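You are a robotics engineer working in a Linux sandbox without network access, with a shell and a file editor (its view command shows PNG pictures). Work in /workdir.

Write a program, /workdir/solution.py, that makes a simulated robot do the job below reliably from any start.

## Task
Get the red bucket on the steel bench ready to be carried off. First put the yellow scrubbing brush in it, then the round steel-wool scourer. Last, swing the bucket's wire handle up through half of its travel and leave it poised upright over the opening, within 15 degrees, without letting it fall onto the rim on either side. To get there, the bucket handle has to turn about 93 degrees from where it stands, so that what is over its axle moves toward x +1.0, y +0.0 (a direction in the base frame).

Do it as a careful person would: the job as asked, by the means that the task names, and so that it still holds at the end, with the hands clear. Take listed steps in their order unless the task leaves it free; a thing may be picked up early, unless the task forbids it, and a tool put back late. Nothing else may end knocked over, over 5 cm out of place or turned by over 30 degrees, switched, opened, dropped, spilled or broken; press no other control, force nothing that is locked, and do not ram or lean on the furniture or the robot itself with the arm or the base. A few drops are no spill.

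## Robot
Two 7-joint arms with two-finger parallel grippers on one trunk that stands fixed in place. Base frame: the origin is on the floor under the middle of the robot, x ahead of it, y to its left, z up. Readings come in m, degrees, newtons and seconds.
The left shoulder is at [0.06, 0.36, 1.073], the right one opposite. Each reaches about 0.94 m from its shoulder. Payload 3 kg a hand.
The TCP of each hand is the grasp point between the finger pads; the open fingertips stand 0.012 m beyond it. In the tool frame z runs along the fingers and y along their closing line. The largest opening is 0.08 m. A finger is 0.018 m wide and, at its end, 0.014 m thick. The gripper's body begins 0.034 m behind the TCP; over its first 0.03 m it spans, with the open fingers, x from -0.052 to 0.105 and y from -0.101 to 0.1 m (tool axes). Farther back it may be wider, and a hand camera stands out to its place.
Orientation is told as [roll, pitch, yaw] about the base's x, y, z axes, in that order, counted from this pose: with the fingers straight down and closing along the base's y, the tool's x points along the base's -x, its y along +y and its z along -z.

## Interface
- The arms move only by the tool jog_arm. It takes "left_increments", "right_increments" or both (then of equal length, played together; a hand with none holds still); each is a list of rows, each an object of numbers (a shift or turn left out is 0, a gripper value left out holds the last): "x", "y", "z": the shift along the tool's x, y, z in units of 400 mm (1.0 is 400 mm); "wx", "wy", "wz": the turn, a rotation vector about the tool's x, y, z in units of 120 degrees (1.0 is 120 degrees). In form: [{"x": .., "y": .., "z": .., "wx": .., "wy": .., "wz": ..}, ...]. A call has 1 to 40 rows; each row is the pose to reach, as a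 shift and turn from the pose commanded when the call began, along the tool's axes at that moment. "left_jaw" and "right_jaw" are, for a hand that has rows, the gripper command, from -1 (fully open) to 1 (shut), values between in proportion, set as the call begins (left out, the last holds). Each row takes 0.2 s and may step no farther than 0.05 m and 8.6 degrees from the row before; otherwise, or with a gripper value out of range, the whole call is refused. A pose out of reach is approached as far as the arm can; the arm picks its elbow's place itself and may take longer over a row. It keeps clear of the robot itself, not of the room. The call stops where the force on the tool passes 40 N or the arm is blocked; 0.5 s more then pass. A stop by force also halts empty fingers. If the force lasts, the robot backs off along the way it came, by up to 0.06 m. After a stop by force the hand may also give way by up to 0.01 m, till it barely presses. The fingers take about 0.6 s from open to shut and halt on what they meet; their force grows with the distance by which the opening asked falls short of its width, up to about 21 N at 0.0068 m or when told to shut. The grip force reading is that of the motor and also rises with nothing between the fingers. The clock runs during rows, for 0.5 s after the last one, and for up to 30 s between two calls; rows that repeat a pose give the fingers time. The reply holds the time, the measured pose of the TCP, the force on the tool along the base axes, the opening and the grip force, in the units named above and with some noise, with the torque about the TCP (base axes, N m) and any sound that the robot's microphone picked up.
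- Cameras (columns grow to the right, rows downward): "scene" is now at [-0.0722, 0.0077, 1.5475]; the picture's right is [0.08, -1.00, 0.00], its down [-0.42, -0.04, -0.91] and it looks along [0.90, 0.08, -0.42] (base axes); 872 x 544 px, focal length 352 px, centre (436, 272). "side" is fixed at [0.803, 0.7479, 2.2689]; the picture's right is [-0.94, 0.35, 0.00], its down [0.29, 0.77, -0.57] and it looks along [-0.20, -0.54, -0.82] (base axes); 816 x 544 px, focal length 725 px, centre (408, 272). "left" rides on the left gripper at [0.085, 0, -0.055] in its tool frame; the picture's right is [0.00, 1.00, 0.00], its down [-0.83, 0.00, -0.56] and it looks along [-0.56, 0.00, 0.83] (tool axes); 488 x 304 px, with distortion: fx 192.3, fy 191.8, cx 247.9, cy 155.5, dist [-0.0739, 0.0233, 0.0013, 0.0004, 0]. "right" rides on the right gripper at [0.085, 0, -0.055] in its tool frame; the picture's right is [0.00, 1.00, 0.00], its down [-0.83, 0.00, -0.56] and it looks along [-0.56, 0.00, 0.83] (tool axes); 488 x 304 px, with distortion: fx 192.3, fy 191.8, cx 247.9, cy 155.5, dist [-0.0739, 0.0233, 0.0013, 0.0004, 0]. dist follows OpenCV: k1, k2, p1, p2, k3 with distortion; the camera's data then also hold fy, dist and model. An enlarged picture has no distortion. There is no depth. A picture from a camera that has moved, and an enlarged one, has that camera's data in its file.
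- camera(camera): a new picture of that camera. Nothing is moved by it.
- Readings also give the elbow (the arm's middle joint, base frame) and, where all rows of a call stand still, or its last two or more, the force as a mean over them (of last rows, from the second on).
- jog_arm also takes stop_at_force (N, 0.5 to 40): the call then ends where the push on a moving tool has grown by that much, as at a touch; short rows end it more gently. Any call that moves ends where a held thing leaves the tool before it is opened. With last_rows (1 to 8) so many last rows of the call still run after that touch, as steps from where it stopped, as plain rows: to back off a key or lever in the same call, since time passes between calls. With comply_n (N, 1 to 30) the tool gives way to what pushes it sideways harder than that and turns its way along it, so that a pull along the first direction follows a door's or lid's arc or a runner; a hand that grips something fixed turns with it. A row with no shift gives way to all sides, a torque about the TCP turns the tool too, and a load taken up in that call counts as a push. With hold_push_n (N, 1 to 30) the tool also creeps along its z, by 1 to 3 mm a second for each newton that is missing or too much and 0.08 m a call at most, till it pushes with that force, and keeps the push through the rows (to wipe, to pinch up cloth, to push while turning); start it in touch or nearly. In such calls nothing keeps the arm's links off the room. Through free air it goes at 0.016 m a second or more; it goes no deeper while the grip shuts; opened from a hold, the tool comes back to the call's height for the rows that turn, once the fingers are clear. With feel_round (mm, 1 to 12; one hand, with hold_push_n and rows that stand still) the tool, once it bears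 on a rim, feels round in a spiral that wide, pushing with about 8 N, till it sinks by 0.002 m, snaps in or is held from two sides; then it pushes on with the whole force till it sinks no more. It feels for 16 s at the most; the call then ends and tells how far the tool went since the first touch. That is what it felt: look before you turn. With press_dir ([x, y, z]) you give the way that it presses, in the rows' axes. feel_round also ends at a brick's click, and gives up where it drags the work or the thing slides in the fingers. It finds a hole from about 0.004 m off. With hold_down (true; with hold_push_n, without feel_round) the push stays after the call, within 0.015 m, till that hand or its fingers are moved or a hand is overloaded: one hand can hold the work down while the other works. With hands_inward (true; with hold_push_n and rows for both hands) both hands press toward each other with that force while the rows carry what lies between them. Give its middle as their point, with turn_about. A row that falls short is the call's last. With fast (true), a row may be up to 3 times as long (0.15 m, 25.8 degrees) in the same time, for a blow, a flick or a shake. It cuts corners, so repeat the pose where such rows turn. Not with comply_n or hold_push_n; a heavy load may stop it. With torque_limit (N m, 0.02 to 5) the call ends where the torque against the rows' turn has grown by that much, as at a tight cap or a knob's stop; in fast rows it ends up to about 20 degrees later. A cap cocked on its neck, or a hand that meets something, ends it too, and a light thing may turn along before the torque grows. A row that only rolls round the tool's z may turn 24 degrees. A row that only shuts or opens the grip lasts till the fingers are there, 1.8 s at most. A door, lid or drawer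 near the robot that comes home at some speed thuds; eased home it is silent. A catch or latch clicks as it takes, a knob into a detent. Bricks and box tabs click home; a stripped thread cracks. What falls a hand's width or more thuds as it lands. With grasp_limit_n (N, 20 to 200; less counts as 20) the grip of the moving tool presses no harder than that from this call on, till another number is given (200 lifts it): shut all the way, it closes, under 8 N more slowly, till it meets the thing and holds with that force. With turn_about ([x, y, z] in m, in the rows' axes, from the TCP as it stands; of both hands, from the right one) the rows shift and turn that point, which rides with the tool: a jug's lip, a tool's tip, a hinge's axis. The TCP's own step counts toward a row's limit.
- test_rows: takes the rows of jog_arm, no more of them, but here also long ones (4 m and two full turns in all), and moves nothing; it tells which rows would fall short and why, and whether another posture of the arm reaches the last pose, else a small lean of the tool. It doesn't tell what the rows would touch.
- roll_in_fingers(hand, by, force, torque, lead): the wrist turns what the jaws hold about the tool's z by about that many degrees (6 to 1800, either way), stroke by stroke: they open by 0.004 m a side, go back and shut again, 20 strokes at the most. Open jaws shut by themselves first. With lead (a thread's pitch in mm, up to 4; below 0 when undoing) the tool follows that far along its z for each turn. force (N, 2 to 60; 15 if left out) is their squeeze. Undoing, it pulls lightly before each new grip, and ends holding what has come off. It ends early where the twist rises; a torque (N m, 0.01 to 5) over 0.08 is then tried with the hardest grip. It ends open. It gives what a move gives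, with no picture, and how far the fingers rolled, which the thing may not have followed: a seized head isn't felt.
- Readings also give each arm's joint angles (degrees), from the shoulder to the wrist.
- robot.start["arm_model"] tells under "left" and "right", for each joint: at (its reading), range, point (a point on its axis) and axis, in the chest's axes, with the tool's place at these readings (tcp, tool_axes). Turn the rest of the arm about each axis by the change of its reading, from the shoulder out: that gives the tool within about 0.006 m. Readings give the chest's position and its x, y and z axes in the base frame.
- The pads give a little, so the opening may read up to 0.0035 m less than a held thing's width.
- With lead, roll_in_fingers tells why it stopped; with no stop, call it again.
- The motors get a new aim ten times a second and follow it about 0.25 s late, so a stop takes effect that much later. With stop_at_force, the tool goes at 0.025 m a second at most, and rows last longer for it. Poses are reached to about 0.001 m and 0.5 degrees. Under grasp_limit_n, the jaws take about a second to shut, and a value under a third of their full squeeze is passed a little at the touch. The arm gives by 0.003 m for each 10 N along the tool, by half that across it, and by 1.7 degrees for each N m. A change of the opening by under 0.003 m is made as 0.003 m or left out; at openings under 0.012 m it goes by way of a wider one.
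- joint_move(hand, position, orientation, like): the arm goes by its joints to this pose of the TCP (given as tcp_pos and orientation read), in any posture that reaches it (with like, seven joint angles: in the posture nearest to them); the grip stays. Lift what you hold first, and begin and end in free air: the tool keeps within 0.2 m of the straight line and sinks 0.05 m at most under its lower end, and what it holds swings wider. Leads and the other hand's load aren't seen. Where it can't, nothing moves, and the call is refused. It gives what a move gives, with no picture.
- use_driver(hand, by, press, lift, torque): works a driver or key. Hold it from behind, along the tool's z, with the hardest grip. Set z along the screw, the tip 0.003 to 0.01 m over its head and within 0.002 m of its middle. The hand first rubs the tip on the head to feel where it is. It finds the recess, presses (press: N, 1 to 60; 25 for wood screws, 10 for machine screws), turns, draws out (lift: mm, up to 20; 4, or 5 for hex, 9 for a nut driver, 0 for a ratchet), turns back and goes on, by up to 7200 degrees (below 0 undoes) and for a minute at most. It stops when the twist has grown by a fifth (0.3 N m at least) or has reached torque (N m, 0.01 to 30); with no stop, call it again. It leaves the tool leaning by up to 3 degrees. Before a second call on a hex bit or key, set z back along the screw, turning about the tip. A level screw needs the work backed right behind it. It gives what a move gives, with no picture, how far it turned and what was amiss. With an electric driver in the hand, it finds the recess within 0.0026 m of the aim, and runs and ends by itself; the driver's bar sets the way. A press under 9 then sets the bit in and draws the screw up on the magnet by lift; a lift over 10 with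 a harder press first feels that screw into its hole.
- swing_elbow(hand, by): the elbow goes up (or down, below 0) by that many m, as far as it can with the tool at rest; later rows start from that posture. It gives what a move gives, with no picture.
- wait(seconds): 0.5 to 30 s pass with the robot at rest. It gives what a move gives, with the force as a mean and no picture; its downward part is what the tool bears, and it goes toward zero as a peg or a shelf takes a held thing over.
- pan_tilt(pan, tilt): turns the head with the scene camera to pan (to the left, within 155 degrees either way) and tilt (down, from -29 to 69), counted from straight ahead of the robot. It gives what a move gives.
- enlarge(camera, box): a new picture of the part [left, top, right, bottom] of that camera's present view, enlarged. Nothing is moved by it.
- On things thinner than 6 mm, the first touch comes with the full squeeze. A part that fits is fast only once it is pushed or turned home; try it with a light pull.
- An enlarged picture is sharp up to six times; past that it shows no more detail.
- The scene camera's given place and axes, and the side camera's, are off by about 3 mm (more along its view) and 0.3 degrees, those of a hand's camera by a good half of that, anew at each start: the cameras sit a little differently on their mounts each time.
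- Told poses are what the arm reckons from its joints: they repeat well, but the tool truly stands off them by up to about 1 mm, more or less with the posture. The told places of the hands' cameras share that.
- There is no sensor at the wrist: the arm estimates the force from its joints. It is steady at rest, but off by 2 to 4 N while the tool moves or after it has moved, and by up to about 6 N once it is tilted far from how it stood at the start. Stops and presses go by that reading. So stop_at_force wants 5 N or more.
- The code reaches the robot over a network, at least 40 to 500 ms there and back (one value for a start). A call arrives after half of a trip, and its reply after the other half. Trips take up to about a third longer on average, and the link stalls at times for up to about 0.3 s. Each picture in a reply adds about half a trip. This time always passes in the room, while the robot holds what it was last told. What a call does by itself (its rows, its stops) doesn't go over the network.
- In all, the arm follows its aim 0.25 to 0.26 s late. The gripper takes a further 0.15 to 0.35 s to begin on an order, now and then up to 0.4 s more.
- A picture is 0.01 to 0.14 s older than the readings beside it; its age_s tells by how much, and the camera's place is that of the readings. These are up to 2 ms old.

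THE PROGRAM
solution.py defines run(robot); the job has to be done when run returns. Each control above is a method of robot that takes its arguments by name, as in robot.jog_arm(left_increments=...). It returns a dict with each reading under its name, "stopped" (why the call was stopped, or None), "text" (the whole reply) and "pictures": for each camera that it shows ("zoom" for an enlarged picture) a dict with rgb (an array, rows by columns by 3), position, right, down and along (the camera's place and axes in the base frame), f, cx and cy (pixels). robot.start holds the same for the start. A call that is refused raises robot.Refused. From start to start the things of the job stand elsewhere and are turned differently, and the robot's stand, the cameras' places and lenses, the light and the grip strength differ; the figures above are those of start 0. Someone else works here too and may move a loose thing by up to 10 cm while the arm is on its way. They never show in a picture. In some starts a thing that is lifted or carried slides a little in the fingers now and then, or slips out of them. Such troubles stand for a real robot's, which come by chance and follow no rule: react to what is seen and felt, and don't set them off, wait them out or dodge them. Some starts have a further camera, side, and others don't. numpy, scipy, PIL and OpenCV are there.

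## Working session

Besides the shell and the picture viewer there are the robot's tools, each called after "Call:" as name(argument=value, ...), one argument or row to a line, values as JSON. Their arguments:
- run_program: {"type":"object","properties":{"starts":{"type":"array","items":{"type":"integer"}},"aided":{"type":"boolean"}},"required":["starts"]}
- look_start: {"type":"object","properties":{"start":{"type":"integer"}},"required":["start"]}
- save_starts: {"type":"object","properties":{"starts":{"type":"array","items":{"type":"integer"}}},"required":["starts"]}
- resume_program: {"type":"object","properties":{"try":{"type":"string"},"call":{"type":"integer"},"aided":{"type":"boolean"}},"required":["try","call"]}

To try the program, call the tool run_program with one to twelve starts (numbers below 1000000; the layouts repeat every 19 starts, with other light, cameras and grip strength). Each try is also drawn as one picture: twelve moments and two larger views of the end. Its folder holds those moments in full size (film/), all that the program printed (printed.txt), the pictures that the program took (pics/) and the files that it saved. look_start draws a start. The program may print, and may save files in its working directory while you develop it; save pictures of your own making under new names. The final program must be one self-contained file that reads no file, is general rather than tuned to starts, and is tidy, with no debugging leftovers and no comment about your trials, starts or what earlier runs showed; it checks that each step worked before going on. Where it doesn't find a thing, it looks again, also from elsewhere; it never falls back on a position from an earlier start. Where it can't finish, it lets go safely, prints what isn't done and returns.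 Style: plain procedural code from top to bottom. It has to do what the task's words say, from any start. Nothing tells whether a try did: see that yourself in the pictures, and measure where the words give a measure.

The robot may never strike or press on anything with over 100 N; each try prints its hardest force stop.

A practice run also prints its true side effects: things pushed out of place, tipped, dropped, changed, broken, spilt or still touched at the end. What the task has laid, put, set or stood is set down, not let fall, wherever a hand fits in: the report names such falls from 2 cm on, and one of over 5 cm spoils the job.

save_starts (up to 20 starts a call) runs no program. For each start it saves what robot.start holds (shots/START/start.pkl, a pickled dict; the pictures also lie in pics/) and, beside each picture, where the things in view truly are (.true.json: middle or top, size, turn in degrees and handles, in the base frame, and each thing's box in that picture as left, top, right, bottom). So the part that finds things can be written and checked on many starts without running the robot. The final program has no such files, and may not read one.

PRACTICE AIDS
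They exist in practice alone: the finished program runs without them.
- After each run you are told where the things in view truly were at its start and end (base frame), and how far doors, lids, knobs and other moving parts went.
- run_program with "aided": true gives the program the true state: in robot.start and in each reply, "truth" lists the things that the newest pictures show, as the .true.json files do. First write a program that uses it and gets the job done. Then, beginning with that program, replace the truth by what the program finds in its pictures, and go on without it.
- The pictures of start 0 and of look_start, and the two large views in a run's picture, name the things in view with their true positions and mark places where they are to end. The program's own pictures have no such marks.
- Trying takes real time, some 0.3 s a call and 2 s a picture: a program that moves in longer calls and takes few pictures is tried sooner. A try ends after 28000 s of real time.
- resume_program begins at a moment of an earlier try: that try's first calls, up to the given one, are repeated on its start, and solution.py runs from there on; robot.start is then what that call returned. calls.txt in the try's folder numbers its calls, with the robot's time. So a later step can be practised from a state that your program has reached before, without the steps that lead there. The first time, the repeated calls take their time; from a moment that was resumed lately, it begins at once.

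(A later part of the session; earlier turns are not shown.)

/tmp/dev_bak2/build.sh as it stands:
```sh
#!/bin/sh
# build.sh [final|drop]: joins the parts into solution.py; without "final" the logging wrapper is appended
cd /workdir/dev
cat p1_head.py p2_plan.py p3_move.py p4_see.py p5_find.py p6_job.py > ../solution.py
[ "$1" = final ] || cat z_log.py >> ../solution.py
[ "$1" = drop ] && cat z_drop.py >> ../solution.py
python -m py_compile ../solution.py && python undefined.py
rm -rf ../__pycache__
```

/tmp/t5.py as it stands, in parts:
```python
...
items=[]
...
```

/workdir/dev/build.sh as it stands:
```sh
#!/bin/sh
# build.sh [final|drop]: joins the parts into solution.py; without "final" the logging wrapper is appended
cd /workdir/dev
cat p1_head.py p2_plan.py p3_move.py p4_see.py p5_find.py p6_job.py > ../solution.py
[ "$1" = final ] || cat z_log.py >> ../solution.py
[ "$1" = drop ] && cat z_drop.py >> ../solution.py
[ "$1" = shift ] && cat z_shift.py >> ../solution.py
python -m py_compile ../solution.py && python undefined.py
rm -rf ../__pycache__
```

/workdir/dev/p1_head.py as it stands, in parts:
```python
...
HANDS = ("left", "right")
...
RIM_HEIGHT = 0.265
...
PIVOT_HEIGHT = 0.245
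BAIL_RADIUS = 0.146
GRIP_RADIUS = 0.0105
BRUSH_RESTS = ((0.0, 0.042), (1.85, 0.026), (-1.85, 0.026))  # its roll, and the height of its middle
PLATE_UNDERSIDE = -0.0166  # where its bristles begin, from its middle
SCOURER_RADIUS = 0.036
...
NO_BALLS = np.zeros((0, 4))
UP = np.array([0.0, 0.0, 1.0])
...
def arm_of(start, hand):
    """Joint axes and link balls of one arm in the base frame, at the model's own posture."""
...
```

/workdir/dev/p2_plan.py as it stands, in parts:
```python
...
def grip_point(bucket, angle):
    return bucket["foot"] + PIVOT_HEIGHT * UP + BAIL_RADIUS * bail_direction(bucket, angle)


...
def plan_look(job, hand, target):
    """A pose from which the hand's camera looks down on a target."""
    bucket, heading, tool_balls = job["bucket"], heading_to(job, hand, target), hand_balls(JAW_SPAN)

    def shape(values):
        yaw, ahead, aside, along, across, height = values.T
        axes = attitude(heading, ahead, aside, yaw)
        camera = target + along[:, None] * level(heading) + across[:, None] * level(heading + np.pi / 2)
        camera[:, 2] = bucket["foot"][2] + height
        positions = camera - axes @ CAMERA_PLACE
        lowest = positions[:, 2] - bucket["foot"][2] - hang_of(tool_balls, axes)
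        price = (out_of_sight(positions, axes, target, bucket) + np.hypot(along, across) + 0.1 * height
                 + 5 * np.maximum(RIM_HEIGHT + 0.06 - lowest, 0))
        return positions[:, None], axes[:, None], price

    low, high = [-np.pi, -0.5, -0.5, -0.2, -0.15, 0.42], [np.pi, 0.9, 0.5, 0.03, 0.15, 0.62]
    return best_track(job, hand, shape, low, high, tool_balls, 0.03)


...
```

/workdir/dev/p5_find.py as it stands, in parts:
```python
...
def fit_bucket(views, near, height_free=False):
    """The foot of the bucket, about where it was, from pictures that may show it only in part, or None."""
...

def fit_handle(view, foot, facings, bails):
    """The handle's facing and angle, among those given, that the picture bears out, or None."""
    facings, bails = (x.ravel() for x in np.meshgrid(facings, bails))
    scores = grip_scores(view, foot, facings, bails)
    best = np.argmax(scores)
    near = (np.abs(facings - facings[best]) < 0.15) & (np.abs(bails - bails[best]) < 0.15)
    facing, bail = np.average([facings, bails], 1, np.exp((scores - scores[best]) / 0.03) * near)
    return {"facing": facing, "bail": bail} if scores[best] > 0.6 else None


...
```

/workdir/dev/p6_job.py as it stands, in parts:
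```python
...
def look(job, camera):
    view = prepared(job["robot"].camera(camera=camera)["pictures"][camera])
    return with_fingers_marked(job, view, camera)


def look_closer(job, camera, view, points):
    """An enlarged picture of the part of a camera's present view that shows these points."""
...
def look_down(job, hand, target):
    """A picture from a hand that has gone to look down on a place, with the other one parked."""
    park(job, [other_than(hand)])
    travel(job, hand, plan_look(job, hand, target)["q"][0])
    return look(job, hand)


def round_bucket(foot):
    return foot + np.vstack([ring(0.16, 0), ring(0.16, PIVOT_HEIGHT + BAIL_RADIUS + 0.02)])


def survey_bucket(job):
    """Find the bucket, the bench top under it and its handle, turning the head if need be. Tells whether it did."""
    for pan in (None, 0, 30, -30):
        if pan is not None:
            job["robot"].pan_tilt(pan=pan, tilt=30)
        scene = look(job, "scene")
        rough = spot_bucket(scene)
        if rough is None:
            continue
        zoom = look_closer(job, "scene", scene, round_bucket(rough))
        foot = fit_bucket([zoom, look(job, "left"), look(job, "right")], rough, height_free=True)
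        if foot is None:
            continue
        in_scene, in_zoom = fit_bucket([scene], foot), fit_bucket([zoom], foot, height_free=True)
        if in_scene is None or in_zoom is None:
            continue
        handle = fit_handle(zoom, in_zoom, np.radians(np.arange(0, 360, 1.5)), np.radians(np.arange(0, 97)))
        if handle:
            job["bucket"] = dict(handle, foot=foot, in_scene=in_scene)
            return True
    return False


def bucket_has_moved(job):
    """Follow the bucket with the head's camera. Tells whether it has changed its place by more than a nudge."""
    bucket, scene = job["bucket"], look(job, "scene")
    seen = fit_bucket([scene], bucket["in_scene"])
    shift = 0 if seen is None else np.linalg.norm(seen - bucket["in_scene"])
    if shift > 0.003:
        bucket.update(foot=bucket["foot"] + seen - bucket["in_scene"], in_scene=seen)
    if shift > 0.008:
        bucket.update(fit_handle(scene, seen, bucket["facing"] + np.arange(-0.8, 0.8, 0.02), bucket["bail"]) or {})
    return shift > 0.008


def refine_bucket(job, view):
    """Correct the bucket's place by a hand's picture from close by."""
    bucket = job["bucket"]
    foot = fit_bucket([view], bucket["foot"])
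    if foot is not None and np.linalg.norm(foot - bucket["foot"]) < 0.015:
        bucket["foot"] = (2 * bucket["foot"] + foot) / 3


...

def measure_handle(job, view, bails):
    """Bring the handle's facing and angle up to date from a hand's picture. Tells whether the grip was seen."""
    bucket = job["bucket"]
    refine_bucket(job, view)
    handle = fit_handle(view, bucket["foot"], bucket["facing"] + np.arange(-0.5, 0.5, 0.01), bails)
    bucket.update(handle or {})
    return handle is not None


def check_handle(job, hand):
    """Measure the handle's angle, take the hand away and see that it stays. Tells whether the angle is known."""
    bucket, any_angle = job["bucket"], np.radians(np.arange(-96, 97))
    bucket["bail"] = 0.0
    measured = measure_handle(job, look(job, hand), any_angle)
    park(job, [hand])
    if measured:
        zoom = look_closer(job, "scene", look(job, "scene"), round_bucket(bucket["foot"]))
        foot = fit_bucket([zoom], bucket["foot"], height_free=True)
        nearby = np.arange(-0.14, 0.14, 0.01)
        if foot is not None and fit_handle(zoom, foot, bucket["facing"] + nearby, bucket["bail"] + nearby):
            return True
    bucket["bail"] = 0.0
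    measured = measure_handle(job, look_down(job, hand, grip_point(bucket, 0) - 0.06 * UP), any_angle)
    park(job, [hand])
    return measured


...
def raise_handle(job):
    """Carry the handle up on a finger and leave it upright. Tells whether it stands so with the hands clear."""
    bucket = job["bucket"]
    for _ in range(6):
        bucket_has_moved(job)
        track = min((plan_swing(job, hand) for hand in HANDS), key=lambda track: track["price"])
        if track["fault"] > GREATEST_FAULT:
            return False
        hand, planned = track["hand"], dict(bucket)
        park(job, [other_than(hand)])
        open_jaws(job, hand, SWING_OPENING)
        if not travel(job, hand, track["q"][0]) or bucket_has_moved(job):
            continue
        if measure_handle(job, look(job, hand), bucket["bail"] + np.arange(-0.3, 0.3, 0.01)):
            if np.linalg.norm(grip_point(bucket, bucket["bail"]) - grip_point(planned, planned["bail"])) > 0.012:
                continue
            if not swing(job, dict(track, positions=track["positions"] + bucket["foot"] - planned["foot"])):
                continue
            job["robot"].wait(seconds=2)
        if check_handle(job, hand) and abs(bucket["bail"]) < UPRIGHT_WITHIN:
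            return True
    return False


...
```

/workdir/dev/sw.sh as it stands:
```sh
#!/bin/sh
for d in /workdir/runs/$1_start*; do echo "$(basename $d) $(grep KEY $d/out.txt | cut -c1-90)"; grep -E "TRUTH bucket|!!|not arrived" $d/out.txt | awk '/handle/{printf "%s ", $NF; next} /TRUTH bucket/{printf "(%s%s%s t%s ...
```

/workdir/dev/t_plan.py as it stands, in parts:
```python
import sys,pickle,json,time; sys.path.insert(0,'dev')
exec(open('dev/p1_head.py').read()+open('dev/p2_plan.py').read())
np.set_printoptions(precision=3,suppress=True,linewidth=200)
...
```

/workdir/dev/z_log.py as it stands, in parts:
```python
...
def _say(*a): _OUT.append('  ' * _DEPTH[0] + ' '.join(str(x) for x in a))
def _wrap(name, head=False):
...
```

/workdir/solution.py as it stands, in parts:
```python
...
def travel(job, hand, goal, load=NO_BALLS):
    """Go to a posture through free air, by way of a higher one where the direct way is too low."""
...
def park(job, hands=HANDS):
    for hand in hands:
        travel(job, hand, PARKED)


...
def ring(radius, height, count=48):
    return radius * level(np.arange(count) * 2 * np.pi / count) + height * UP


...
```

```bash
cd /workdir; python - <<'EOF'
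def sub(f,a,b):
    s=open(f).read(); assert s.count(a)==1,(f,a); open(f,'w').write(s.replace(a,b))
sub('dev/p5_find.py','''def fit_handle(view, foot, facings, bails):
    """The handle's facing and angle, among those given, that the picture bears out, or None."""
''','''def fit_handle(view, foot, facings, bails, likely):
    """The handle's facing and angle, among those given, that the picture bears out, or None.

    Of two angles that it bears out about as well, the one nearer to the likely angle is taken.
    """
''')
sub('dev/p5_find.py','''    best = np.argmax(scores)
    near = (np.abs(facings''','''    best = np.argmax(scores - 0.08 * np.abs(bails - likely))
    near = (np.abs(facings''')
sub('dev/p1_head.py','GRIP_RADIUS = 0.0105\n','GRIP_RADIUS = 0.0105\nBAIL_AT_REST = np.radians(93)\n')
sub('dev/p6_job.py','''        handle = fit_handle(zoom, in_zoom, np.radians(np.arange(0, 360, 1.5)), np.radians(np.arange(0, 97)))
''','''        facings, bails = np.radians(np.arange(0, 360, 1.5)), np.radians(np.arange(0, 97))
        handle = fit_handle(zoom, in_zoom, facings, bails, BAIL_AT_REST)
''')
sub('dev/p6_job.py','''        bucket.update(fit_handle(scene, seen, bucket["facing"] + np.arange(-0.8, 0.8, 0.02), bucket["bail"]) or {})
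''','''        facings = bucket["facing"] + np.arange(-0.8, 0.8, 0.02)
        bucket.update(fit_handle(scene, seen, facings, bucket["bail"], bucket["bail"]) or {})
''')
sub('dev/p6_job.py','''np.arange(-0.5, 0.5, 0.01), bails)''','''np.arange(-0.5, 0.5, 0.01), bails, bucket["bail"])''')
sub('dev/p6_job.py','''        zoom = look_closer(job, "scene", look(job, "scene"), round_bucket(bucket["foot"]))
        foot = fit_bucket([zoom], bucket["foot"], height_free=True)
        nearby = np.arange(-0.14, 0.14, 0.01)
        if foot is not None and fit_handle(zoom, foot, bucket["facing"] + nearby, bucket["bail"] + nearby):
            return True
''','''        scene, nearby = look(job, "scene"), np.arange(-0.14, 0.14, 0.01)
        foot = fit_bucket([scene], bucket["foot"], height_free=True)
        facing, bail = bucket["facing"], bucket["bail"]
        if foot is not None and fit_handle(scene, foot, facing + nearby, bail + nearby, bail):
            return True
''')
sub('dev/p6_job.py','''def round_bucket(foot):
    return foot + np.vstack([ring(0.16, 0), ring(0.16, PIVOT_HEIGHT + BAIL_RADIUS + 0.02)])


''','')
sub('dev/p6_job.py','''        zoom = look_closer(job, "scene", scene, round_bucket(rough))
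''','''        bounds = rough + np.vstack([ring(0.16, 0), ring(0.16, PIVOT_HEIGHT + BAIL_RADIUS + 0.02)])
        zoom = look_closer(job, "scene", scene, bounds)
''')
sub('dev/p2_plan.py','''                 + 5 * np.maximum(RIM_HEIGHT + 0.06 - lowest, 0))''','''                 + 5 * np.maximum(RIM_HEIGHT + 0.06 - lowest, 0) + 5 * np.maximum(target[2] + 0.22 - camera[:, 2], 0))''')
sub('dev/p2_plan.py','''"""A pose from which the hand's camera looks down on a target."""''','''"""A pose from which the hand's camera looks down on a target, from well above it."""''')
open('dev/z_raise2.py','w').write('''

# ---- dev only: the handle step alone, with the head's confirmation made to fail; the first swing is skipped on odd starts
import os
_wrap('swing', True)
_fh, _sw, _SKIP = fit_handle, swing, [int(os.getcwd().split('start')[-1]) % 2]
def fit_handle(view, foot, facings, bails, likely):
    r = _fh(view, foot, facings, bails, likely)
    return None if np.size(bails) == 29 else r
def swing(job, track):
    if _SKIP[0]:
        _SKIP[0] = 0; travel(job, track['hand'], track['q'][-1]); return True
    return _sw(job, track)
def _run(robot):
    job = {"robot": robot, "reading": robot.start, "bucket": None, "ridge": NO_BALLS,
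           "arms": {hand: arm_of(robot.start, hand) for hand in HANDS}}
    park(job); survey_bucket(job); _say('KEY', raise_handle(job), np.degrees(job['bucket']['bail']).round(1)); park(job)
''')
EOF
dev/build.sh; awk 'length>120' dev/p[1-6]*.py; cat dev/z_raise2.py >> solution.py; python -m py_compile solution.py; rm -rf __pycache__
```

```text
unused globals set()
```

Call:
run_program(
  starts=[84,44,63,1,20,4,12,15,36,17,26,81],
  aided=true,
)

```text
start 84: the program ran to its end; ended at 78 s after 29 calls; force stops 0; side effects: none; picture: runs/027_start84/film.png
truly, at the start (base frame, m): scrubbing brush middle [0.689, -0.366, 0.897], turned 64.0 degrees; bucket middle [0.755, 0.1, 0.987], turned -90.0 degrees; steel scourer middle [0.645, 0.193, 0.872], turned 105.0 degrees; bucket handle middle [0.623, 0.1, 1.093], turned to 93.0 degrees (shut 93.0, open -93.0)
truly, at the end (base frame, m): scrubbing brush middle [0.689, -0.366, 0.897], turned 64.0 degrees; bucket middle [0.756, 0.1, 0.987], turned -90.0 degrees; steel scourer middle [0.645, 0.193, 0.872], turned 105.0 degrees; bucket handle middle [0.754, 0.1, 1.233], turned to 0.9 degrees (shut 93.0, open -93.0)
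truly, parts that move: bucket handle turns from 93 (shut) to -93 (open) degrees: 93 at the start, 0.9 to 93 on the way, 0.9 at the end

start 44: the program ran to its end; ended at 73 s after 29 calls; force stops 0; side effects: none; picture: runs/027_start44/film.png
truly, at the start (base frame, m): scrubbing brush middle [0.747, -0.383, 0.897], turned -6.0 degrees; bucket middle [0.805, 0.099, 0.987], turned -90.0 degrees; steel scourer middle [0.942, 0.395, 0.872], turned 50.0 degrees; bucket handle middle [0.672, 0.099, 1.093], turned to 93.0 degrees (shut 93.0, open -93.0)
truly, at the end (base frame, m): scrubbing brush middle [0.747, -0.383, 0.897], turned -6.0 degrees; bucket middle [0.807, 0.099, 0.987], turned -90.0 degrees; steel scourer middle [0.942, 0.395, 0.872], turned 50.0 degrees; bucket handle middle [0.805, 0.099, 1.233], turned to 1.1 degrees (shut 93.0, open -93.0)
truly, parts that move: bucket handle turns from 93 (shut) to -93 (open) degrees: 93 at the start, 1.1 to 93 on the way, 1.1 at the end

start 63: the program ran to its end; ended at 129 s after 46 calls; force stops 0; side effects: none; picture: runs/027_start63/film.png
truly, at the start (base frame, m): scrubbing brush middle [0.747, -0.383, 0.897], turned -6.0 degrees; bucket middle [0.805, 0.099, 0.987], turned -90.0 degrees; steel scourer middle [0.942, 0.395, 0.872], turned 50.0 degrees; bucket handle middle [0.672, 0.099, 1.093], turned to 93.0 degrees (shut 93.0, open -93.0)
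truly, at the end (base frame, m): scrubbing brush middle [0.747, -0.383, 0.897], turned -6.0 degrees; bucket middle [0.807, 0.1, 0.987], turned -90.0 degrees; steel scourer middle [0.942, 0.395, 0.872], turned 50.0 degrees; bucket handle middle [0.801, 0.1, 1.233], turned to 2.4 degrees (shut 93.0, open -93.0)
truly, parts that move: bucket handle turns from 93 (shut) to -93 (open) degrees: 93 at the start, 2.4 to 93 on the way, 2.4 at the end

start 1: the program ran to its end; ended at 141 s after 46 calls; force stops 0; side effects: none; picture: runs/027_start1/film.png
truly, at the start (base frame, m): scrubbing brush middle [0.854, -0.456, 0.897], turned 71.0 degrees; bucket middle [0.855, -0.051, 0.987], turned -90.0 degrees; steel scourer middle [0.748, 0.215, 0.872], turned -16.0 degrees; bucket handle middle [0.722, -0.051, 1.093], turned to 93.0 degrees (shut 93.0, open -93.0)
truly, at the end (base frame, m): scrubbing brush middle [0.854, -0.456, 0.897], turned 71.0 degrees; bucket middle [0.856, -0.052, 0.987], turned -89.0 degrees; steel scourer middle [0.748, 0.215, 0.872], turned -16.0 degrees; bucket handle middle [0.858, -0.052, 1.233], turned to -1.0 degrees (shut 93.0, open -93.0)
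truly, parts that move: bucket handle turns from 93 (shut) to -93 (open) degrees: 93 at the start, -1 to 93 on the way, -1 at the end

start 20: the program ran to its end; ended at 73 s after 31 calls; force stops 0; side effects: none; picture: runs/027_start20/film.png
truly, at the start (base frame, m): scrubbing brush middle [0.854, -0.456, 0.897], turned 71.0 degrees; bucket middle [0.855, -0.051, 0.987], turned -90.0 degrees; steel scourer middle [0.748, 0.215, 0.872], turned -16.0 degrees; bucket handle middle [0.722, -0.051, 1.093], turned to 93.0 degrees (shut 93.0, open -93.0)
truly, at the end (base frame, m): scrubbing brush middle [0.854, -0.456, 0.897], turned 71.0 degrees; bucket middle [0.856, -0.051, 0.987], turned -90.0 degrees; steel scourer middle [0.748, 0.215, 0.872], turned -16.0 degrees; bucket handle middle [0.855, -0.051, 1.233], turned to 0.7 degrees (shut 93.0, open -93.0)
truly, parts that move: bucket handle turns from 93 (shut) to -93 (open) degrees: 93 at the start, 0.7 to 93 on the way, 0.7 at the end

start 4: the program ran to its end; ended at 77 s after 29 calls; force stops 0; side effects: none; picture: runs/027_start4/film.png
truly, at the start (base frame, m): scrubbing brush middle [0.62, -0.317, 0.897], turned 12.0 degrees; bucket middle [0.755, -0.001, 0.987], turned -90.0 degrees; steel scourer middle [0.817, 0.261, 0.872], turned 76.0 degrees; bucket handle middle [0.622, -0.001, 1.093], turned to 93.0 degrees (shut 93.0, open -93.0)
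truly, at the end (base frame, m): scrubbing brush middle [0.62, -0.317, 0.897], turned 12.0 degrees; bucket middle [0.758, -0.001, 0.987], turned -90.0 degrees; steel scourer middle [0.817, 0.261, 0.872], turned 76.0 degrees; bucket handle middle [0.757, -0.001, 1.233], turned to 0.5 degrees (shut 93.0, open -93.0)
truly, parts that move: bucket handle turns from 93 (shut) to -93 (open) degrees: 93 at the start, 0.5 to 93 on the way, 0.5 at the end

start 12: the program ran to its end; ended at 77 s after 29 calls; force stops 0; side effects: none; picture: runs/027_start12/film.png
truly, at the start (base frame, m): scrubbing brush middle [0.732, -0.542, 0.897], turned -106.0 degrees; bucket middle [0.805, -0.001, 0.987], turned -90.0 degrees; steel scourer middle [0.735, 0.277, 0.872], turned 78.0 degrees; bucket handle middle [0.672, -0.001, 1.093], turned to 93.0 degrees (shut 93.0, open -93.0)
truly, at the end (base frame, m): scrubbing brush middle [0.732, -0.542, 0.897], turned -106.0 degrees; bucket middle [0.806, -0.001, 0.987], turned -90.0 degrees; steel scourer middle [0.735, 0.277, 0.872], turned 78.0 degrees; bucket handle middle [0.804, -0.001, 1.233], turned to 0.8 degrees (shut 93.0, open -93.0)
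truly, parts that move: bucket handle turns from 93 (shut) to -93 (open) degrees: 93 at the start, 0.8 to 93 on the way, 0.8 at the end

start 15: the program ran to its end; ended at 173 s after 54 calls; force stops 0; side effects: none; picture: runs/027_start15/film.png
truly, at the start (base frame, m): scrubbing brush middle [0.613, -0.57, 0.897], turned 150.0 degrees; bucket middle [0.705, -0.001, 0.987], turned -90.0 degrees; steel scourer middle [0.723, 0.186, 0.872], turned 75.0 degrees; bucket handle middle [0.572, -0.001, 1.093], turned to 93.0 degrees (shut 93.0, open -93.0)
truly, at the end (base frame, m): scrubbing brush middle [0.613, -0.57, 0.897], turned 150.0 degrees; bucket middle [0.709, -0.001, 0.987], turned -90.0 degrees; steel scourer middle [0.723, 0.186, 0.872], turned 75.0 degrees; bucket handle middle [0.707, -0.001, 1.233], turned to 1.0 degrees (shut 93.0, open -93.0)
truly, parts that move: bucket handle turns from 93 (shut) to -93 (open) degrees: 93 at the start, 1 to 93 on the way, 1 at the end

start 36: the program ran to its end; ended at 65 s after 28 calls; force stops 0; side effects: none; picture: runs/027_start36/film.png
truly, at the start (base frame, m): scrubbing brush middle [0.582, -0.463, 0.897], turned 45.0 degrees; bucket middle [0.655, -0.001, 0.987], turned -90.0 degrees; steel scourer middle [0.751, 0.31, 0.872], turned 30.0 degrees; bucket handle middle [0.522, -0.001, 1.093], turned to 93.0 degrees (shut 93.0, open -93.0)
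truly, at the end (base frame, m): scrubbing brush middle [0.582, -0.463, 0.897], turned 45.0 degrees; bucket middle [0.658, -0.001, 0.987], turned -90.0 degrees; steel scourer middle [0.751, 0.31, 0.872], turned 30.0 degrees; bucket handle middle [0.656, -0.001, 1.233], turned to 1.0 degrees (shut 93.0, open -93.0)
truly, parts that move: bucket handle turns from 93 (shut) to -93 (open) degrees: 93 at the start, 1 to 93 on the way, 1 at the end

start 17: the program ran to its end; ended at 189 s after 66 calls; force stops 0; side effects: none; picture: runs/027_start17/film.png
truly, at the start (base frame, m): scrubbing brush middle [0.582, -0.463, 0.897], turned 45.0 degrees; bucket middle [0.655, -0.001, 0.987], turned -90.0 degrees; steel scourer middle [0.751, 0.31, 0.872], turned 30.0 degrees; bucket handle middle [0.522, -0.001, 1.093], turned to 93.0 degrees (shut 93.0, open -93.0)
truly, at the end (base frame, m): scrubbing brush middle [0.582, -0.463, 0.897], turned 45.0 degrees; bucket middle [0.657, -0.001, 0.987], turned -90.0 degrees; steel scourer middle [0.751, 0.31, 0.872], turned 30.0 degrees; bucket handle middle [0.653, -0.001, 1.233], turned to 1.4 degrees (shut 93.0, open -93.0)
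truly, parts that move: bucket handle turns from 93 (shut) to -93 (open) degrees: 93 at the start, 1.4 to 93 on the way, 1.4 at the end

start 26: the program ran to its end; ended at 114 s after 45 calls; force stops 0; side effects: none; picture: runs/027_start26/film.png
truly, at the start (base frame, m): scrubbing brush middle [0.55, -0.288, 0.897], turned -146.0 degrees; bucket middle [0.655, 0.049, 0.987], turned -90.0 degrees; steel scourer middle [0.521, 0.133, 0.872], turned 151.0 degrees; bucket handle middle [0.522, 0.049, 1.093], turned to 93.0 degrees (shut 93.0, open -93.0)
truly, at the end (base frame, m): scrubbing brush middle [0.55, -0.288, 0.897], turned -146.0 degrees; bucket middle [0.648, -0.027, 0.987], turned -99.0 degrees; steel scourer middle [0.521, 0.133, 0.872], turned 151.0 degrees; bucket handle middle [0.645, -0.027, 1.233], turned to 0.9 degrees (shut 93.0, open -93.0)
truly, parts that move: bucket handle turns from 93 (shut) to -93 (open) degrees: 93 at the start, 0.9 to 93 on the way, 0.9 at the end

start 81: the program ran to its end; ended at 183 s after 61 calls; force stops 0; side effects: none; picture: runs/027_start81/film.png
truly, at the start (base frame, m): scrubbing brush middle [0.608, -0.301, 0.897], turned -169.0 degrees; bucket middle [0.705, 0.149, 0.987], turned -90.0 degrees; steel scourer middle [0.604, 0.427, 0.872], turned 100.0 degrees; bucket handle middle [0.572, 0.149, 1.093], turned to 93.0 degrees (shut 93.0, open -93.0)
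truly, at the end (base frame, m): scrubbing brush middle [0.608, -0.301, 0.897], turned -169.0 degrees; bucket middle [0.697, 0.097, 0.987], turned -95.0 degrees; steel scourer middle [0.604, 0.427, 0.872], turned 100.0 degrees; bucket handle middle [0.695, 0.097, 1.233], turned to 0.9 degrees (shut 93.0, open -93.0)
truly, parts that move: bucket handle turns from 93 (shut) to -93 (open) degrees: 93 at the start, 0.9 to 93 on the way, 0.9 at the end
```

```bash
cd /workdir; dev/build.sh final; dev/sw.sh 027; for d in runs/027_*; do echo $d; grep -E "fit_handle.*(193|29)|plan_look" $d/out.txt | sed -E 's/\[.*\] //' | cut -c1-110; done
```

```text
unused globals set()
027_start1 KEY True -1.4
([0.855,-0.051,0.987] t0) 93.0 ([0.856,-0.052,0.987] t0) -1.0 
027_start12 KEY True 0.1
([0.805,-0.001,0.987] t0) 93.0 ([0.806,-0.001,0.987] t0) 0.8 
027_start15 KEY True -0.3
([0.705,-0.001,0.987] t0) 93.0 <    !! REFUSED joint_move it found no way there; nothing moved> ([0.709,-0.001,0.987] t0) 1.0 <    !! REFUSED joint_move it found no way there; nothing moved> 
027_start17 KEY True 1.1
([0.655,-0.001,0.987] t0) 93.0 <    !! REFUSED joint_move it found no way there; nothing moved> <  !! REFUSED joint_move it found no way there; nothing moved> <    !! REFUSED joint_move it found no way there; nothing moved> ([0.657,-0.001,0.987] t0) 1.4 <    !! REFUSED joint_move it found no way there; nothing moved> 
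027_start20 KEY True 0.7
([0.855,-0.051,0.987] t0) 93.0 ([0.856,-0.051,0.987] t0) 0.7 <    !! REFUSED joint_move it found no way there; nothing moved> 
027_start26 KEY True 1.2
([0.655,0.049,0.987] t0) 93.0 ([0.646,-0.027,0.987] t0) 93.0 ([0.648,-0.027,0.987] t0) 0.9 <    !! REFUSED joint_move it found no way there; nothing moved> 
027_start36 KEY True 0.8
([0.655,-0.001,0.987] t0) 93.0 ([0.658,-0.001,0.987] t0) 1.0 <    !! REFUSED joint_move it found no way there; nothing moved> 
027_start4 KEY True -0.3
([0.755,-0.001,0.987] t0) 93.0 ([0.758,-0.001,0.987] t0) 0.5 
027_start44 KEY True 0.2
([0.805,0.099,0.987] t0) 93.0 ([0.807,0.099,0.987] t0) 1.2 1.1 
027_start63 KEY True 0.9
([0.805,0.099,0.987] t0) 93.0 ([0.807,0.1,0.987] t0) 2.4 
027_start81 KEY True 0.1
([0.705,0.149,0.987] t0) 93.0 <    !! REFUSED joint_move it found no way there; nothing moved> ([0.696,0.097,0.987] t0) 93.0 ([0.697,0.097,0.987] t0) 0.9 <    !! REFUSED joint_move it found no way there; nothing moved> 
027_start84 KEY True 0.4
([0.755,0.1,0.987] t0) 93.0 ([0.756,0.1,0.987] t0) 0.9 <    !! REFUSED joint_move it found no way there; nothing moved> 
runs/027_start1
    fit_handle <view 7> <(100,)> <(193,)> 0.0000 -> {facing 3.1893, bail -1.3030}
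    fit_handle <view 8> <(29,)> <(29,)> -1.3030 -> None
    plan_look  right -> {price 0.0628, fault 0.0000, hand right}
    fit_handle <view 9> <(100,)> <(193,)> 0.0000 -> {facing 3.1360, bail 1.6570}
    fit_handle <view 16> <(100,)> <(193,)> 0.0000 -> {facing 3.1688, bail -0.0116}
    fit_handle <view 17> <(29,)> <(29,)> -0.0116 -> {facing 3.1087, bail 0.0245}
    plan_look  right -> {price 0.0629, fault 0.0000, hand right}
    fit_handle <view 18> <(100,)> <(193,)> 0.0000 -> {facing 3.1516, bail -0.0242}
runs/027_start12
    fit_handle <view 10> <(100,)> <(193,)> 0.0000 -> {facing 3.1513, bail 0.0156}
    fit_handle <view 11> <(29,)> <(29,)> 0.0156 -> {facing 3.1378, bail 0.0444}
    plan_look  left -> {price 0.0607, fault 0.0000, hand left}
    fit_handle <view 12> <(100,)> <(193,)> 0.0000 -> {facing 3.1414, bail 0.0026}
runs/027_start15
    fit_handle <view 7> <(100,)> <(193,)> 0.0000 -> {facing 3.0794, bail 1.5915}
    fit_handle <view 8> <(29,)> <(29,)> 1.5915 -> {facing 3.1446, bail 1.6213}
    plan_look  left -> {price 0.0591, fault 0.0000, hand left}
    fit_handle <view 9> <(100,)> <(193,)> 0.0000 -> {facing 3.4885, bail 1.6741}
    fit_handle <view 19> <(100,)> <(193,)> 0.0000 -> {facing 3.1231, bail -0.0108}
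    fit_handle <view 20> <(29,)> <(29,)> -0.0108 -> {facing 3.1586, bail -0.0435}
    plan_look  right -> {price 0.0591, fault 0.0000, hand right}
    fit_handle <view 21> <(100,)> <(193,)> 0.0000 -> {facing 3.1340, bail -0.0047}
runs/027_start17
    fit_handle <view 7> <(100,)> <(193,)> 0.0000 -> {facing 3.1939, bail 1.3454}
    fit_handle <view 8> <(29,)> <(29,)> 1.3454 -> None
    plan_look  right -> {price 0.0586, fault 0.0000, hand right}
    fit_handle <view 9> <(100,)> <(193,)> 0.0000 -> None
    fit_handle <view 13> <(100,)> <(193,)> 0.0000 -> {facing 3.1357, bail 1.6062}
    fit_handle <view 14> <(29,)> <(29,)> 1.6062 -> {facing 3.1437, bail 1.6169}
    plan_look  left -> {price 0.0586, fault 0.0000, hand left}
    fit_handle <view 15> <(100,)> <(193,)> 0.0000 -> {facing 3.6001, bail 1.6585}
    fit_handle <view 25> <(100,)> <(193,)> 0.0000 -> {facing 3.1489, bail 0.0159}
    fit_handle <view 26> <(29,)> <(29,)> 0.0159 -> {facing 3.1221, bail -0.0403}
    plan_look  left -> {price 0.0586, fault 0.0000, hand left}
    fit_handle <view 27> <(100,)> <(193,)> 0.0000 -> {facing 3.1523, bail 0.0183}
runs/027_start20
    fit_handle <view 10> <(100,)> <(193,)> 0.0000 -> {facing 3.1462, bail 0.0263}
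    fit_handle <view 11> <(29,)> <(29,)> 0.0263 -> {facing 3.1561, bail -0.0866}
    plan_look  right -> {price 0.0612, fault 0.0000, hand right}
    fit_handle <view 12> <(100,)> <(193,)> 0.0000 -> {facing 3.1449, bail 0.0114}
runs/027_start26
    fit_handle <view 18> <(100,)> <(193,)> 0.0000 -> {facing 3.0076, bail 0.0234}
    fit_handle <view 19> <(29,)> <(29,)> 0.0234 -> {facing 2.9635, bail -0.0205}
    plan_look  right -> {price 0.0584, fault 0.0000, hand right}
    fit_handle <view 20> <(100,)> <(193,)> 0.0000 -> {facing 2.9619, bail 0.0205}
runs/027_start36
    fit_handle <view 10> <(100,)> <(193,)> 0.0000 -> {facing 3.1498, bail 0.0022}
    fit_handle <view 11> <(29,)> <(29,)> 0.0022 -> {facing 3.1595, bail -0.0715}
    plan_look  left -> {price 0.0586, fault 0.0000, hand left}
    fit_handle <view 12> <(100,)> <(193,)> 0.0000 -> {facing 3.1443, bail 0.0148}
runs/027_start4
    fit_handle <view 10> <(100,)> <(193,)> 0.0000 -> {facing 3.1572, bail -0.0044}
    fit_handle <view 11> <(29,)> <(29,)> -0.0044 -> {facing 3.1325, bail -0.0524}
    plan_look  left -> {price 0.0599, fault 0.0000, hand left}
    fit_handle <view 12> <(100,)> <(193,)> 0.0000 -> {facing 3.1338, bail -0.0052}
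runs/027_start44
    fit_handle <view 10> <(100,)> <(193,)> 0.0000 -> {facing 3.1424, bail 0.0097}
    fit_handle <view 11> <(29,)> <(29,)> 0.0097 -> {facing 3.1762, bail -0.0322}
    plan_look  left -> {price 0.0600, fault 0.0000, hand left}
    fit_handle <view 12> <(100,)> <(193,)> 0.0000 -> {facing 3.1358, bail 0.0029}
runs/027_start63
    fit_handle <view 7> <(100,)> <(193,)> 0.0000 -> {facing 3.2298, bail 1.6495}
    fit_handle <view 8> <(29,)> <(29,)> 1.6495 -> {facing 3.1461, bail 1.6223}
    plan_look  left -> {price 0.0599, fault 0.0000, hand left}
    fit_handle <view 9> <(100,)> <(193,)> 0.0000 -> {facing 3.1762, bail 1.6750}
    fit_handle <view 16> <(100,)> <(193,)> 0.0000 -> {facing 3.1476, bail 0.0171}
    fit_handle <view 17> <(29,)> <(29,)> 0.0171 -> {facing 3.1515, bail -0.0067}
    plan_look  left -> {price 0.0599, fault 0.0000, hand left}
    fit_handle <view 18> <(100,)> <(193,)> 0.0000 -> {facing 3.1341, bail 0.0149}
runs/027_start81
    fit_handle <view 7> <(100,)> <(193,)> 0.0000 -> {facing 3.2038, bail 1.6429}
    fit_handle <view 8> <(29,)> <(29,)> 1.6429 -> {facing 3.1382, bail 1.6304}
    plan_look  left -> {price 0.0584, fault 0.0000, hand left}
    fit_handle <view 9> <(100,)> <(193,)> 0.0000 -> {facing 3.6783, bail 1.6754}
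    fit_handle <view 24> <(100,)> <(193,)> 0.0000 -> {facing 3.0618, bail 0.0145}
    fit_handle <view 25> <(29,)> <(29,)> 0.0145 -> {facing 3.0326, bail -0.0294}
    plan_look  left -> {price 0.0585, fault 0.0000, hand left}
    fit_handle <view 26> <(100,)> <(193,)> 0.0000 -> {facing 3.0556, bail 0.0014}
runs/027_start84
  fit_handle <view 1> <(240,)> <(97,)> 1.6232 -> {facing 3.1400, bail 1.6193}
  fit_handle <view 6> <(100,)> <(60,)> 1.6193 -> {facing 3.1505, bail 1.6296}
    fit_handle <view 10> <(100,)> <(193,)> 0.0000 -> {facing 3.1797, bail 0.0039}
    fit_handle <view 11> <(29,)> <(29,)> 0.0039 -> {facing 3.1750, bail -0.0238}
    plan_look  left -> {price 0.0592, fault 0.0000, hand left}
    fit_handle <view 12> <(100,)> <(193,)> 0.0000 -> {facing 3.1454, bail 0.0063}
```

```bash
cd /workdir; python - <<'EOF'
def sub(f,a,b,n=1):
    s=open(f).read(); assert s.count(a)==n,(f,a); open(f,'w').write(s.replace(a,b))
sub('dev/p6_job.py','''def measure_handle(job, view, bails):
    """Bring the handle's facing and angle up to date from a hand's picture. Tells whether the grip was seen."""
    bucket = job["bucket"]
    refine_bucket(job, view)
    handle = fit_handle(view, bucket["foot"], bucket["facing"] + np.arange(-0.5, 0.5, 0.01), bails, bucket["bail"])
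''','''def measure_handle(job, view, facing_doubt, bail_doubt):
    """Bring the handle's facing and angle up to date from a hand's picture. Tells whether the grip was seen."""
    bucket = job["bucket"]
    refine_bucket(job, view)
    facings = bucket["facing"] + np.arange(-facing_doubt, facing_doubt, 0.01)
    bails = bucket["bail"] + np.arange(-bail_doubt, bail_doubt, 0.015)
    handle = fit_handle(view, bucket["foot"], facings, bails, bucket["bail"])
''')
sub('dev/p6_job.py','''    bucket, any_angle = job["bucket"], np.radians(np.arange(-96, 97))
    bucket["bail"] = 0.0
    measured = measure_handle(job, look(job, hand), any_angle)
''','''    bucket = job["bucket"]
    bucket["bail"] = 0.0
    measured = measure_handle(job, look(job, hand), 0.15, BAIL_AT_REST + 0.05)
''')
sub('dev/p6_job.py','''grip_point(bucket, 0) - 0.06 * UP), any_angle)''','''grip_point(bucket, 0) - 0.06 * UP), 0.15, BAIL_AT_REST + 0.05)''')
sub('dev/p6_job.py','''look(job, hand), bucket["bail"] + np.arange(-0.3, 0.3, 0.01)):''','''look(job, hand), 0.5, 0.3):''')
sub('dev/p6_job.py','''    measured = measure_handle(job, look_down(job, hand, grip_point(bucket, 0) - 0.06 * UP), 0.15, BAIL_AT_REST + 0.05)
''','''    view = look_down(job, hand, grip_point(bucket, 0) - 0.06 * UP)
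    measured = measure_handle(job, view, 0.15, BAIL_AT_REST + 0.05)
''')
EOF
dev/build.sh final; cp solution.py dev/good_028.py
cat > solution.py <<'EOF'
def show(r):
    print({k: r.get(k) for k in ('time_s', 'left_tcp_pos', 'left_orientation', 'left_ft_force', 'left_width', 'left_finger_force', 'stopped')})
    print([(t['name'], t['centre'], t.get('tilt')) for t in r.get('truth', []) if 'scourer' in t['name']])
def run(robot):
    show(robot.wait(seconds=0.5))
    r = robot.jog_arm(left_increments=[{}] * 6, left_jaw=1.0, comply_n=15); show(r); print(r['text'][:600])
    show(robot.wait(seconds=1))
EOF
```

```text
unused globals set()
```

Call:
resume_program(
  try="026_start81",
  call=45,
  aided=true,
)

```text
start 81: the program ran to its end; ended at 136 s after 3 calls; force stops 1, the hardest at 40 N; side effects: steel scourer is still touched; picture: runs/028_start81/film.png
truly, at the start (base frame, m): scrubbing brush middle [0.608, -0.301, 0.897], turned -169.0 degrees; bucket middle [0.705, 0.149, 0.987], turned -90.0 degrees; steel scourer middle [0.604, 0.427, 0.872], turned 100.0 degrees; bucket handle middle [0.572, 0.149, 1.093], turned to 93.0 degrees (shut 93.0, open -93.0)
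truly, at the end (base frame, m): scrubbing brush middle [0.701, 0.15, 0.901], turned 32.0 degrees; bucket middle [0.705, 0.149, 0.987], turned -90.0 degrees; steel scourer middle [0.603, 0.425, 0.874], turned 97.0 degrees; bucket handle middle [0.572, 0.149, 1.093], turned to 93.0 degrees (shut 93.0, open -93.0)
truly, parts that move: bucket handle turns from 93 (shut) to -93 (open) degrees: 93 at the start, 93 to 93 on the way, 93 at the end; utensil drawer slides from 0 (shut) to 400 (open) mm: 0 at the start, 0 to 0 on the way, 0 at the end; cutlery drawer slides from 0 (shut) to 400 (open) mm: 0 at the start, 0 to 0 on the way, 0 at the end
{'time_s': 130.7, 'left_tcp_pos': [0.6005, 0.4251, 0.8788], 'left_orientation': [0.0, 1.9, -13.6], 'left_ft_force': [-0.8, -0.8, 1.7], 'left_width': 0.0802, 'left_finger_force': 0.2, 'stopped': None}
[('steel scourer', [0.604, 0.427, 0.872], 0)]
{'time_s': 133.8, 'left_tcp_pos': [0.6001, 0.4254, 0.8789], 'left_orientation': [0.0, 1.7, -13.6], 'left_ft_force': [0.3, 0.0, 0.6], 'left_width': 0.0384, 'left_finger_force': 40.1, 'stopped': 'stopped in row 6 (left hand): the force on the tool passed its limit at 40 N (the readings are from after the stop); the commanded pose is now the measured one'}
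[('steel scourer', [0.603, 0.425, 0.873], 1)]
time_s: 133.8
left_tcp_pos: [0.6001, 0.4254, 0.8789]
left_orientation: [0.0, 1.7, -13.6]
left_ft_force: [0.3, 0.0, 0.6]
left_mean force: [-0.71, -0.61, 1.84]
left_ft_torque: [0.07, 0.0, -0.08]
left_width: 0.0384
left_finger_force: 40.1
left_joint angles: [-6.7, 16.8, -0.2, 127.5, -0.9, 37.4, -19.7]
left_elbow: [0.2289, 0.38, 1.3522]
right_tcp_pos: [0.4618, -0.5066, 1.3537]
right_orientation: [-3.3, -9.3, 0.2]
right_ft_force: [-0.3, 0.0, 0.4]
right_mean force: [-0.68, -0.28, 0.52]
right_ft_torque: [-0.06, -0.04, -0.02]
right_width: 0.0802
right_finger_force: 0.1
right_joint angles: [-18.7, -24.
{'time_s': 135.5, 'left_tcp_pos': [0.6001, 0.4253, 0.8792], 'left_orientation': [0.0, 1.7, -13.6], 'left_ft_force': [-0.3, -0.2, 0.5], 'left_width': 0.0384, 'left_finger_force': 40.0, 'stopped': None}
[('steel scourer', [0.603, 0.425, 0.874], 1)]
```

```bash
cd /workdir; cat > solution.py <<'EOF'
def show(r):
    print({k: r.get(k) for k in ('time_s', 'left_tcp_pos', 'left_ft_force', 'left_mean force', 'left_width', 'left_finger_force', 'stopped')}, [(t['centre'], t.get('tilt')) for t in r.get('truth', []) if 'scourer' in t['name']])
def run(robot):
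    for w in (0.07, 0.064, 0.058, 0.052, 0.046, 0.04, 0.034, 0.0):
        show(robot.jog_arm(left_increments=[{}] * 5, left_jaw=1 - 2 * w / 0.08, comply_n=15))
EOF
```

```text
(no output)
```

Call:
resume_program(
  try="026_start81",
  call=45,
  aided=true,
)

```text
start 81: the program ran to its end; ended at 143 s after 8 calls; force stops 1, the hardest at 40 N; side effects: steel scourer is still touched; picture: runs/029_start81/film.png
truly, at the start (base frame, m): scrubbing brush middle [0.608, -0.301, 0.897], turned -169.0 degrees; bucket middle [0.705, 0.149, 0.987], turned -90.0 degrees; steel scourer middle [0.604, 0.427, 0.872], turned 100.0 degrees; bucket handle middle [0.572, 0.149, 1.093], turned to 93.0 degrees (shut 93.0, open -93.0)
truly, at the end (base frame, m): scrubbing brush middle [0.701, 0.15, 0.901], turned 32.0 degrees; bucket middle [0.705, 0.149, 0.987], turned -90.0 degrees; steel scourer middle [0.603, 0.425, 0.874], turned 99.0 degrees; bucket handle middle [0.572, 0.149, 1.093], turned to 93.0 degrees (shut 93.0, open -93.0)
truly, parts that move: bucket handle turns from 93 (shut) to -93 (open) degrees: 93 at the start, 93 to 93 on the way, 93 at the end
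{'time_s': 131.8, 'left_tcp_pos': [0.6002, 0.4252, 0.8787], 'left_ft_force': [-0.5, -1.2, 0.5], 'left_mean force': [-0.48, -1.23, 0.66], 'left_width': 0.0699, 'left_finger_force': 0.8, 'stopped': 'stopped in row 5 (left hand): the held thing left the tool; the commanded pose is now the measured one'} [([0.603, 0.425, 0.873], 0)]
{'time_s': 133.2, 'left_tcp_pos': [0.6002, 0.4252, 0.8786], 'left_ft_force': [-0.4, -1.0, 0.2], 'left_mean force': [-0.36, -0.99, 0.7], 'left_width': 0.0627, 'left_finger_force': 2.1, 'stopped': 'stopped in row 3 (left hand): the held thing left the tool; the commanded pose is now the measured one'} [([0.603, 0.425, 0.873], 0)]
{'time_s': 134.6, 'left_tcp_pos': [0.6002, 0.4252, 0.8785], 'left_ft_force': [-0.2, -1.1, 0.2], 'left_mean force': [-0.25, -1.01, 0.29], 'left_width': 0.0574, 'left_finger_force': 3.9, 'stopped': 'stopped in row 3 (left hand): the held thing left the tool; the commanded pose is now the measured one'} [([0.603, 0.425, 0.873], 0)]
{'time_s': 135.7, 'left_tcp_pos': [0.6002, 0.4251, 0.8785], 'left_ft_force': [-1.2, -2.1, -0.9], 'left_mean force': None, 'left_width': 0.0524, 'left_finger_force': 4.9, 'stopped': 'stopped in row 1 (left hand): the force on the tool passed its limit at 40 N (the readings are from after the stop); the commanded pose is now the measured one'} [([0.604, 0.425, 0.873], 1)]
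{'time_s': 137.4, 'left_tcp_pos': [0.6001, 0.425, 0.8783], 'left_ft_force': [-1.2, -2.2, -0.9], 'left_mean force': [-1.12, -2.2, -0.83], 'left_width': 0.0479, 'left_finger_force': 9.3, 'stopped': None} [([0.603, 0.425, 0.873], 0)]
{'time_s': 139.2, 'left_tcp_pos': [0.6001, 0.4253, 0.8785], 'left_ft_force': [-1.5, -1.7, 0.4], 'left_mean force': [-1.5, -1.68, 0.07], 'left_width': 0.0433, 'left_finger_force': 15.9, 'stopped': None} [([0.603, 0.425, 0.873], 0)]
{'time_s': 141.6, 'left_tcp_pos': [0.6, 0.4252, 0.8783], 'left_ft_force': [-1.4, -1.7, 0.4], 'left_mean force': [-1.46, -1.66, 0.39], 'left_width': 0.0399, 'left_finger_force': 26.7, 'stopped': None} [([0.603, 0.425, 0.873], 0)]
{'time_s': 143.3, 'left_tcp_pos': [0.5998, 0.4252, 0.8792], 'left_ft_force': [-0.8, -1.5, 0.6], 'left_mean force': [-0.9, -1.46, 0.54], 'left_width': 0.0388, 'left_finger_force': 37.9, 'stopped': None} [([0.603, 0.425, 0.874], 0)]
```

```bash
cd /workdir; cat > solution.py <<'EOF'
def show(r):
    print({k: r.get(k) for k in ('time_s', 'left_tcp_pos', 'left_ft_force', 'left_mean force', 'left_width', 'left_finger_force', 'stopped')}, [(t['centre'], t.get('tilt')) for t in r.get('truth', []) if 'scourer' in t['name']])
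def run(robot):
    show(robot.jog_arm(left_increments=[{}] * 10, left_jaw=1.0, comply_n=15, grasp_limit_n=100))
    show(robot.wait(seconds=1))
EOF
```

```text
(no output)
```

Call:
resume_program(
  try="026_start81",
  call=45,
  aided=true,
)

```text
start 81: the program ran to its end; ended at 134 s after 2 calls; force stops 0; side effects: steel scourer is still touched; picture: runs/030_start81/film.png
truly, at the start (base frame, m): scrubbing brush middle [0.608, -0.301, 0.897], turned -169.0 degrees; bucket middle [0.705, 0.149, 0.987], turned -90.0 degrees; steel scourer middle [0.604, 0.427, 0.872], turned 100.0 degrees; bucket handle middle [0.572, 0.149, 1.093], turned to 93.0 degrees (shut 93.0, open -93.0)
truly, at the end (base frame, m): scrubbing brush middle [0.701, 0.15, 0.901], turned 32.0 degrees; bucket middle [0.705, 0.149, 0.987], turned -90.0 degrees; steel scourer middle [0.604, 0.425, 0.873], turned 99.0 degrees; bucket handle middle [0.572, 0.149, 1.093], turned to 93.0 degrees (shut 93.0, open -93.0)
truly, parts that move: bucket handle turns from 93 (shut) to -93 (open) degrees: 93 at the start, 93 to 93 on the way, 93 at the end
{'time_s': 132.8, 'left_tcp_pos': [0.6004, 0.4253, 0.8789], 'left_ft_force': [-0.8, -1.3, 0.9], 'left_mean force': [-0.73, -1.35, 0.8], 'left_width': 0.0388, 'left_finger_force': 38.7, 'stopped': None} [([0.604, 0.425, 0.873], 1)]
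{'time_s': 134.4, 'left_tcp_pos': [0.6004, 0.4253, 0.8789], 'left_ft_force': [-0.7, -1.3, 0.8], 'left_mean force': [-0.74, -1.31, 0.79], 'left_width': 0.0388, 'left_finger_force': 38.2, 'stopped': None} [([0.604, 0.425, 0.873], 1)]
```

```bash
cd /workdir; dev/build.sh final
```

```text
unused globals set()
```

```bash
cd /workdir; cat > solution.py <<'EOF'
def run(robot):
    out = {200: [], 100: []}
    for k in range(32):
        limit = (200, 100)[k // 2 % 2]
        r = robot.jog_arm(left_increments=[{}] * 6, left_jaw=1.0, comply_n=15, grasp_limit_n=limit)
        out[limit].append((r['left_width'], r['left_finger_force'], (r['stopped'] or '')[11:50]))
        robot.jog_arm(left_increments=[{}] * 5, left_jaw=-1.0)
        robot.jog_arm(left_increments=[{'y': (0.008 if k % 2 else -0.008), 'wz': 0.03 * (1 if k < 16 else -1)}] * 2)
    for k, v in out.items(): print(k, v)
EOF
```

```text
(no output)
```

Call:
resume_program(
  try="026_start81",
  call=45,
  aided=true,
)

```text
start 81: the program ran to its end; ended at 309 s after 96 calls; force stops 1, the hardest at 40 N; side effects: none; picture: runs/031_start81/film.png
truly, at the start (base frame, m): scrubbing brush middle [0.608, -0.301, 0.897], turned -169.0 degrees; bucket middle [0.705, 0.149, 0.987], turned -90.0 degrees; steel scourer middle [0.604, 0.427, 0.872], turned 100.0 degrees; bucket handle middle [0.572, 0.149, 1.093], turned to 93.0 degrees (shut 93.0, open -93.0)
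truly, at the end (base frame, m): scrubbing brush middle [0.701, 0.15, 0.901], turned 32.0 degrees; bucket middle [0.705, 0.149, 0.987], turned -90.0 degrees; steel scourer middle [0.601, 0.423, 0.872], turned 86.0 degrees; bucket handle middle [0.572, 0.149, 1.093], turned to 93.0 degrees (shut 93.0, open -93.0)
truly, parts that move: bucket handle turns from 93 (shut) to -93 (open) degrees: 93 at the start, 93 to 93 on the way, 93 at the end
200 [(0.0388, 38.9, ''), (0.038, 36.4, ''), (0.038, 38.8, ''), (0.0388, 38.8, ''), (0.0384, 39.7, ''), (0.0384, 39.4, ''), (0.0407, 40.9, 'row 4 (left hand): the held thing left '), (0.0376, 39.5, ''), (0.0384, 39.0, ''), (0.0391, 39.6, ''), (0.0384, 38.8, ''), (0.0376, 35.8, ''), (0.0543, 38.8, 'row 3 (left hand): the held thing left '), (0.0399, 37.4, ''), (0.0384, 38.8, ''), (0.0414, 40.1, 'row 3 (left hand): the held thing left ')]
100 [(0.0422, 29.5, ''), (0.041, 40.6, 'row 4 (left hand): the held thing left '), (0.0391, 39.0, ''), (0.0384, 37.9, ''), (0.0388, 39.3, ''), (0.0372, 38.0, ''), (0.0384, 38.8, ''), (0.0384, 39.2, ''), (0.0376, 38.4, ''), (0.0384, 38.6, 'row 6 (left hand): the force on the too'), (0.0403, 33.0, ''), (0.0399, 34.2, ''), (0.0403, 35.8, ''), (0.038, 42.4, ''), (0.0369, 41.3, ''), (0.0372, 40.4, '')]
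```

```bash
cd /workdir; dev/build.sh final
```

```text
unused globals set()
```

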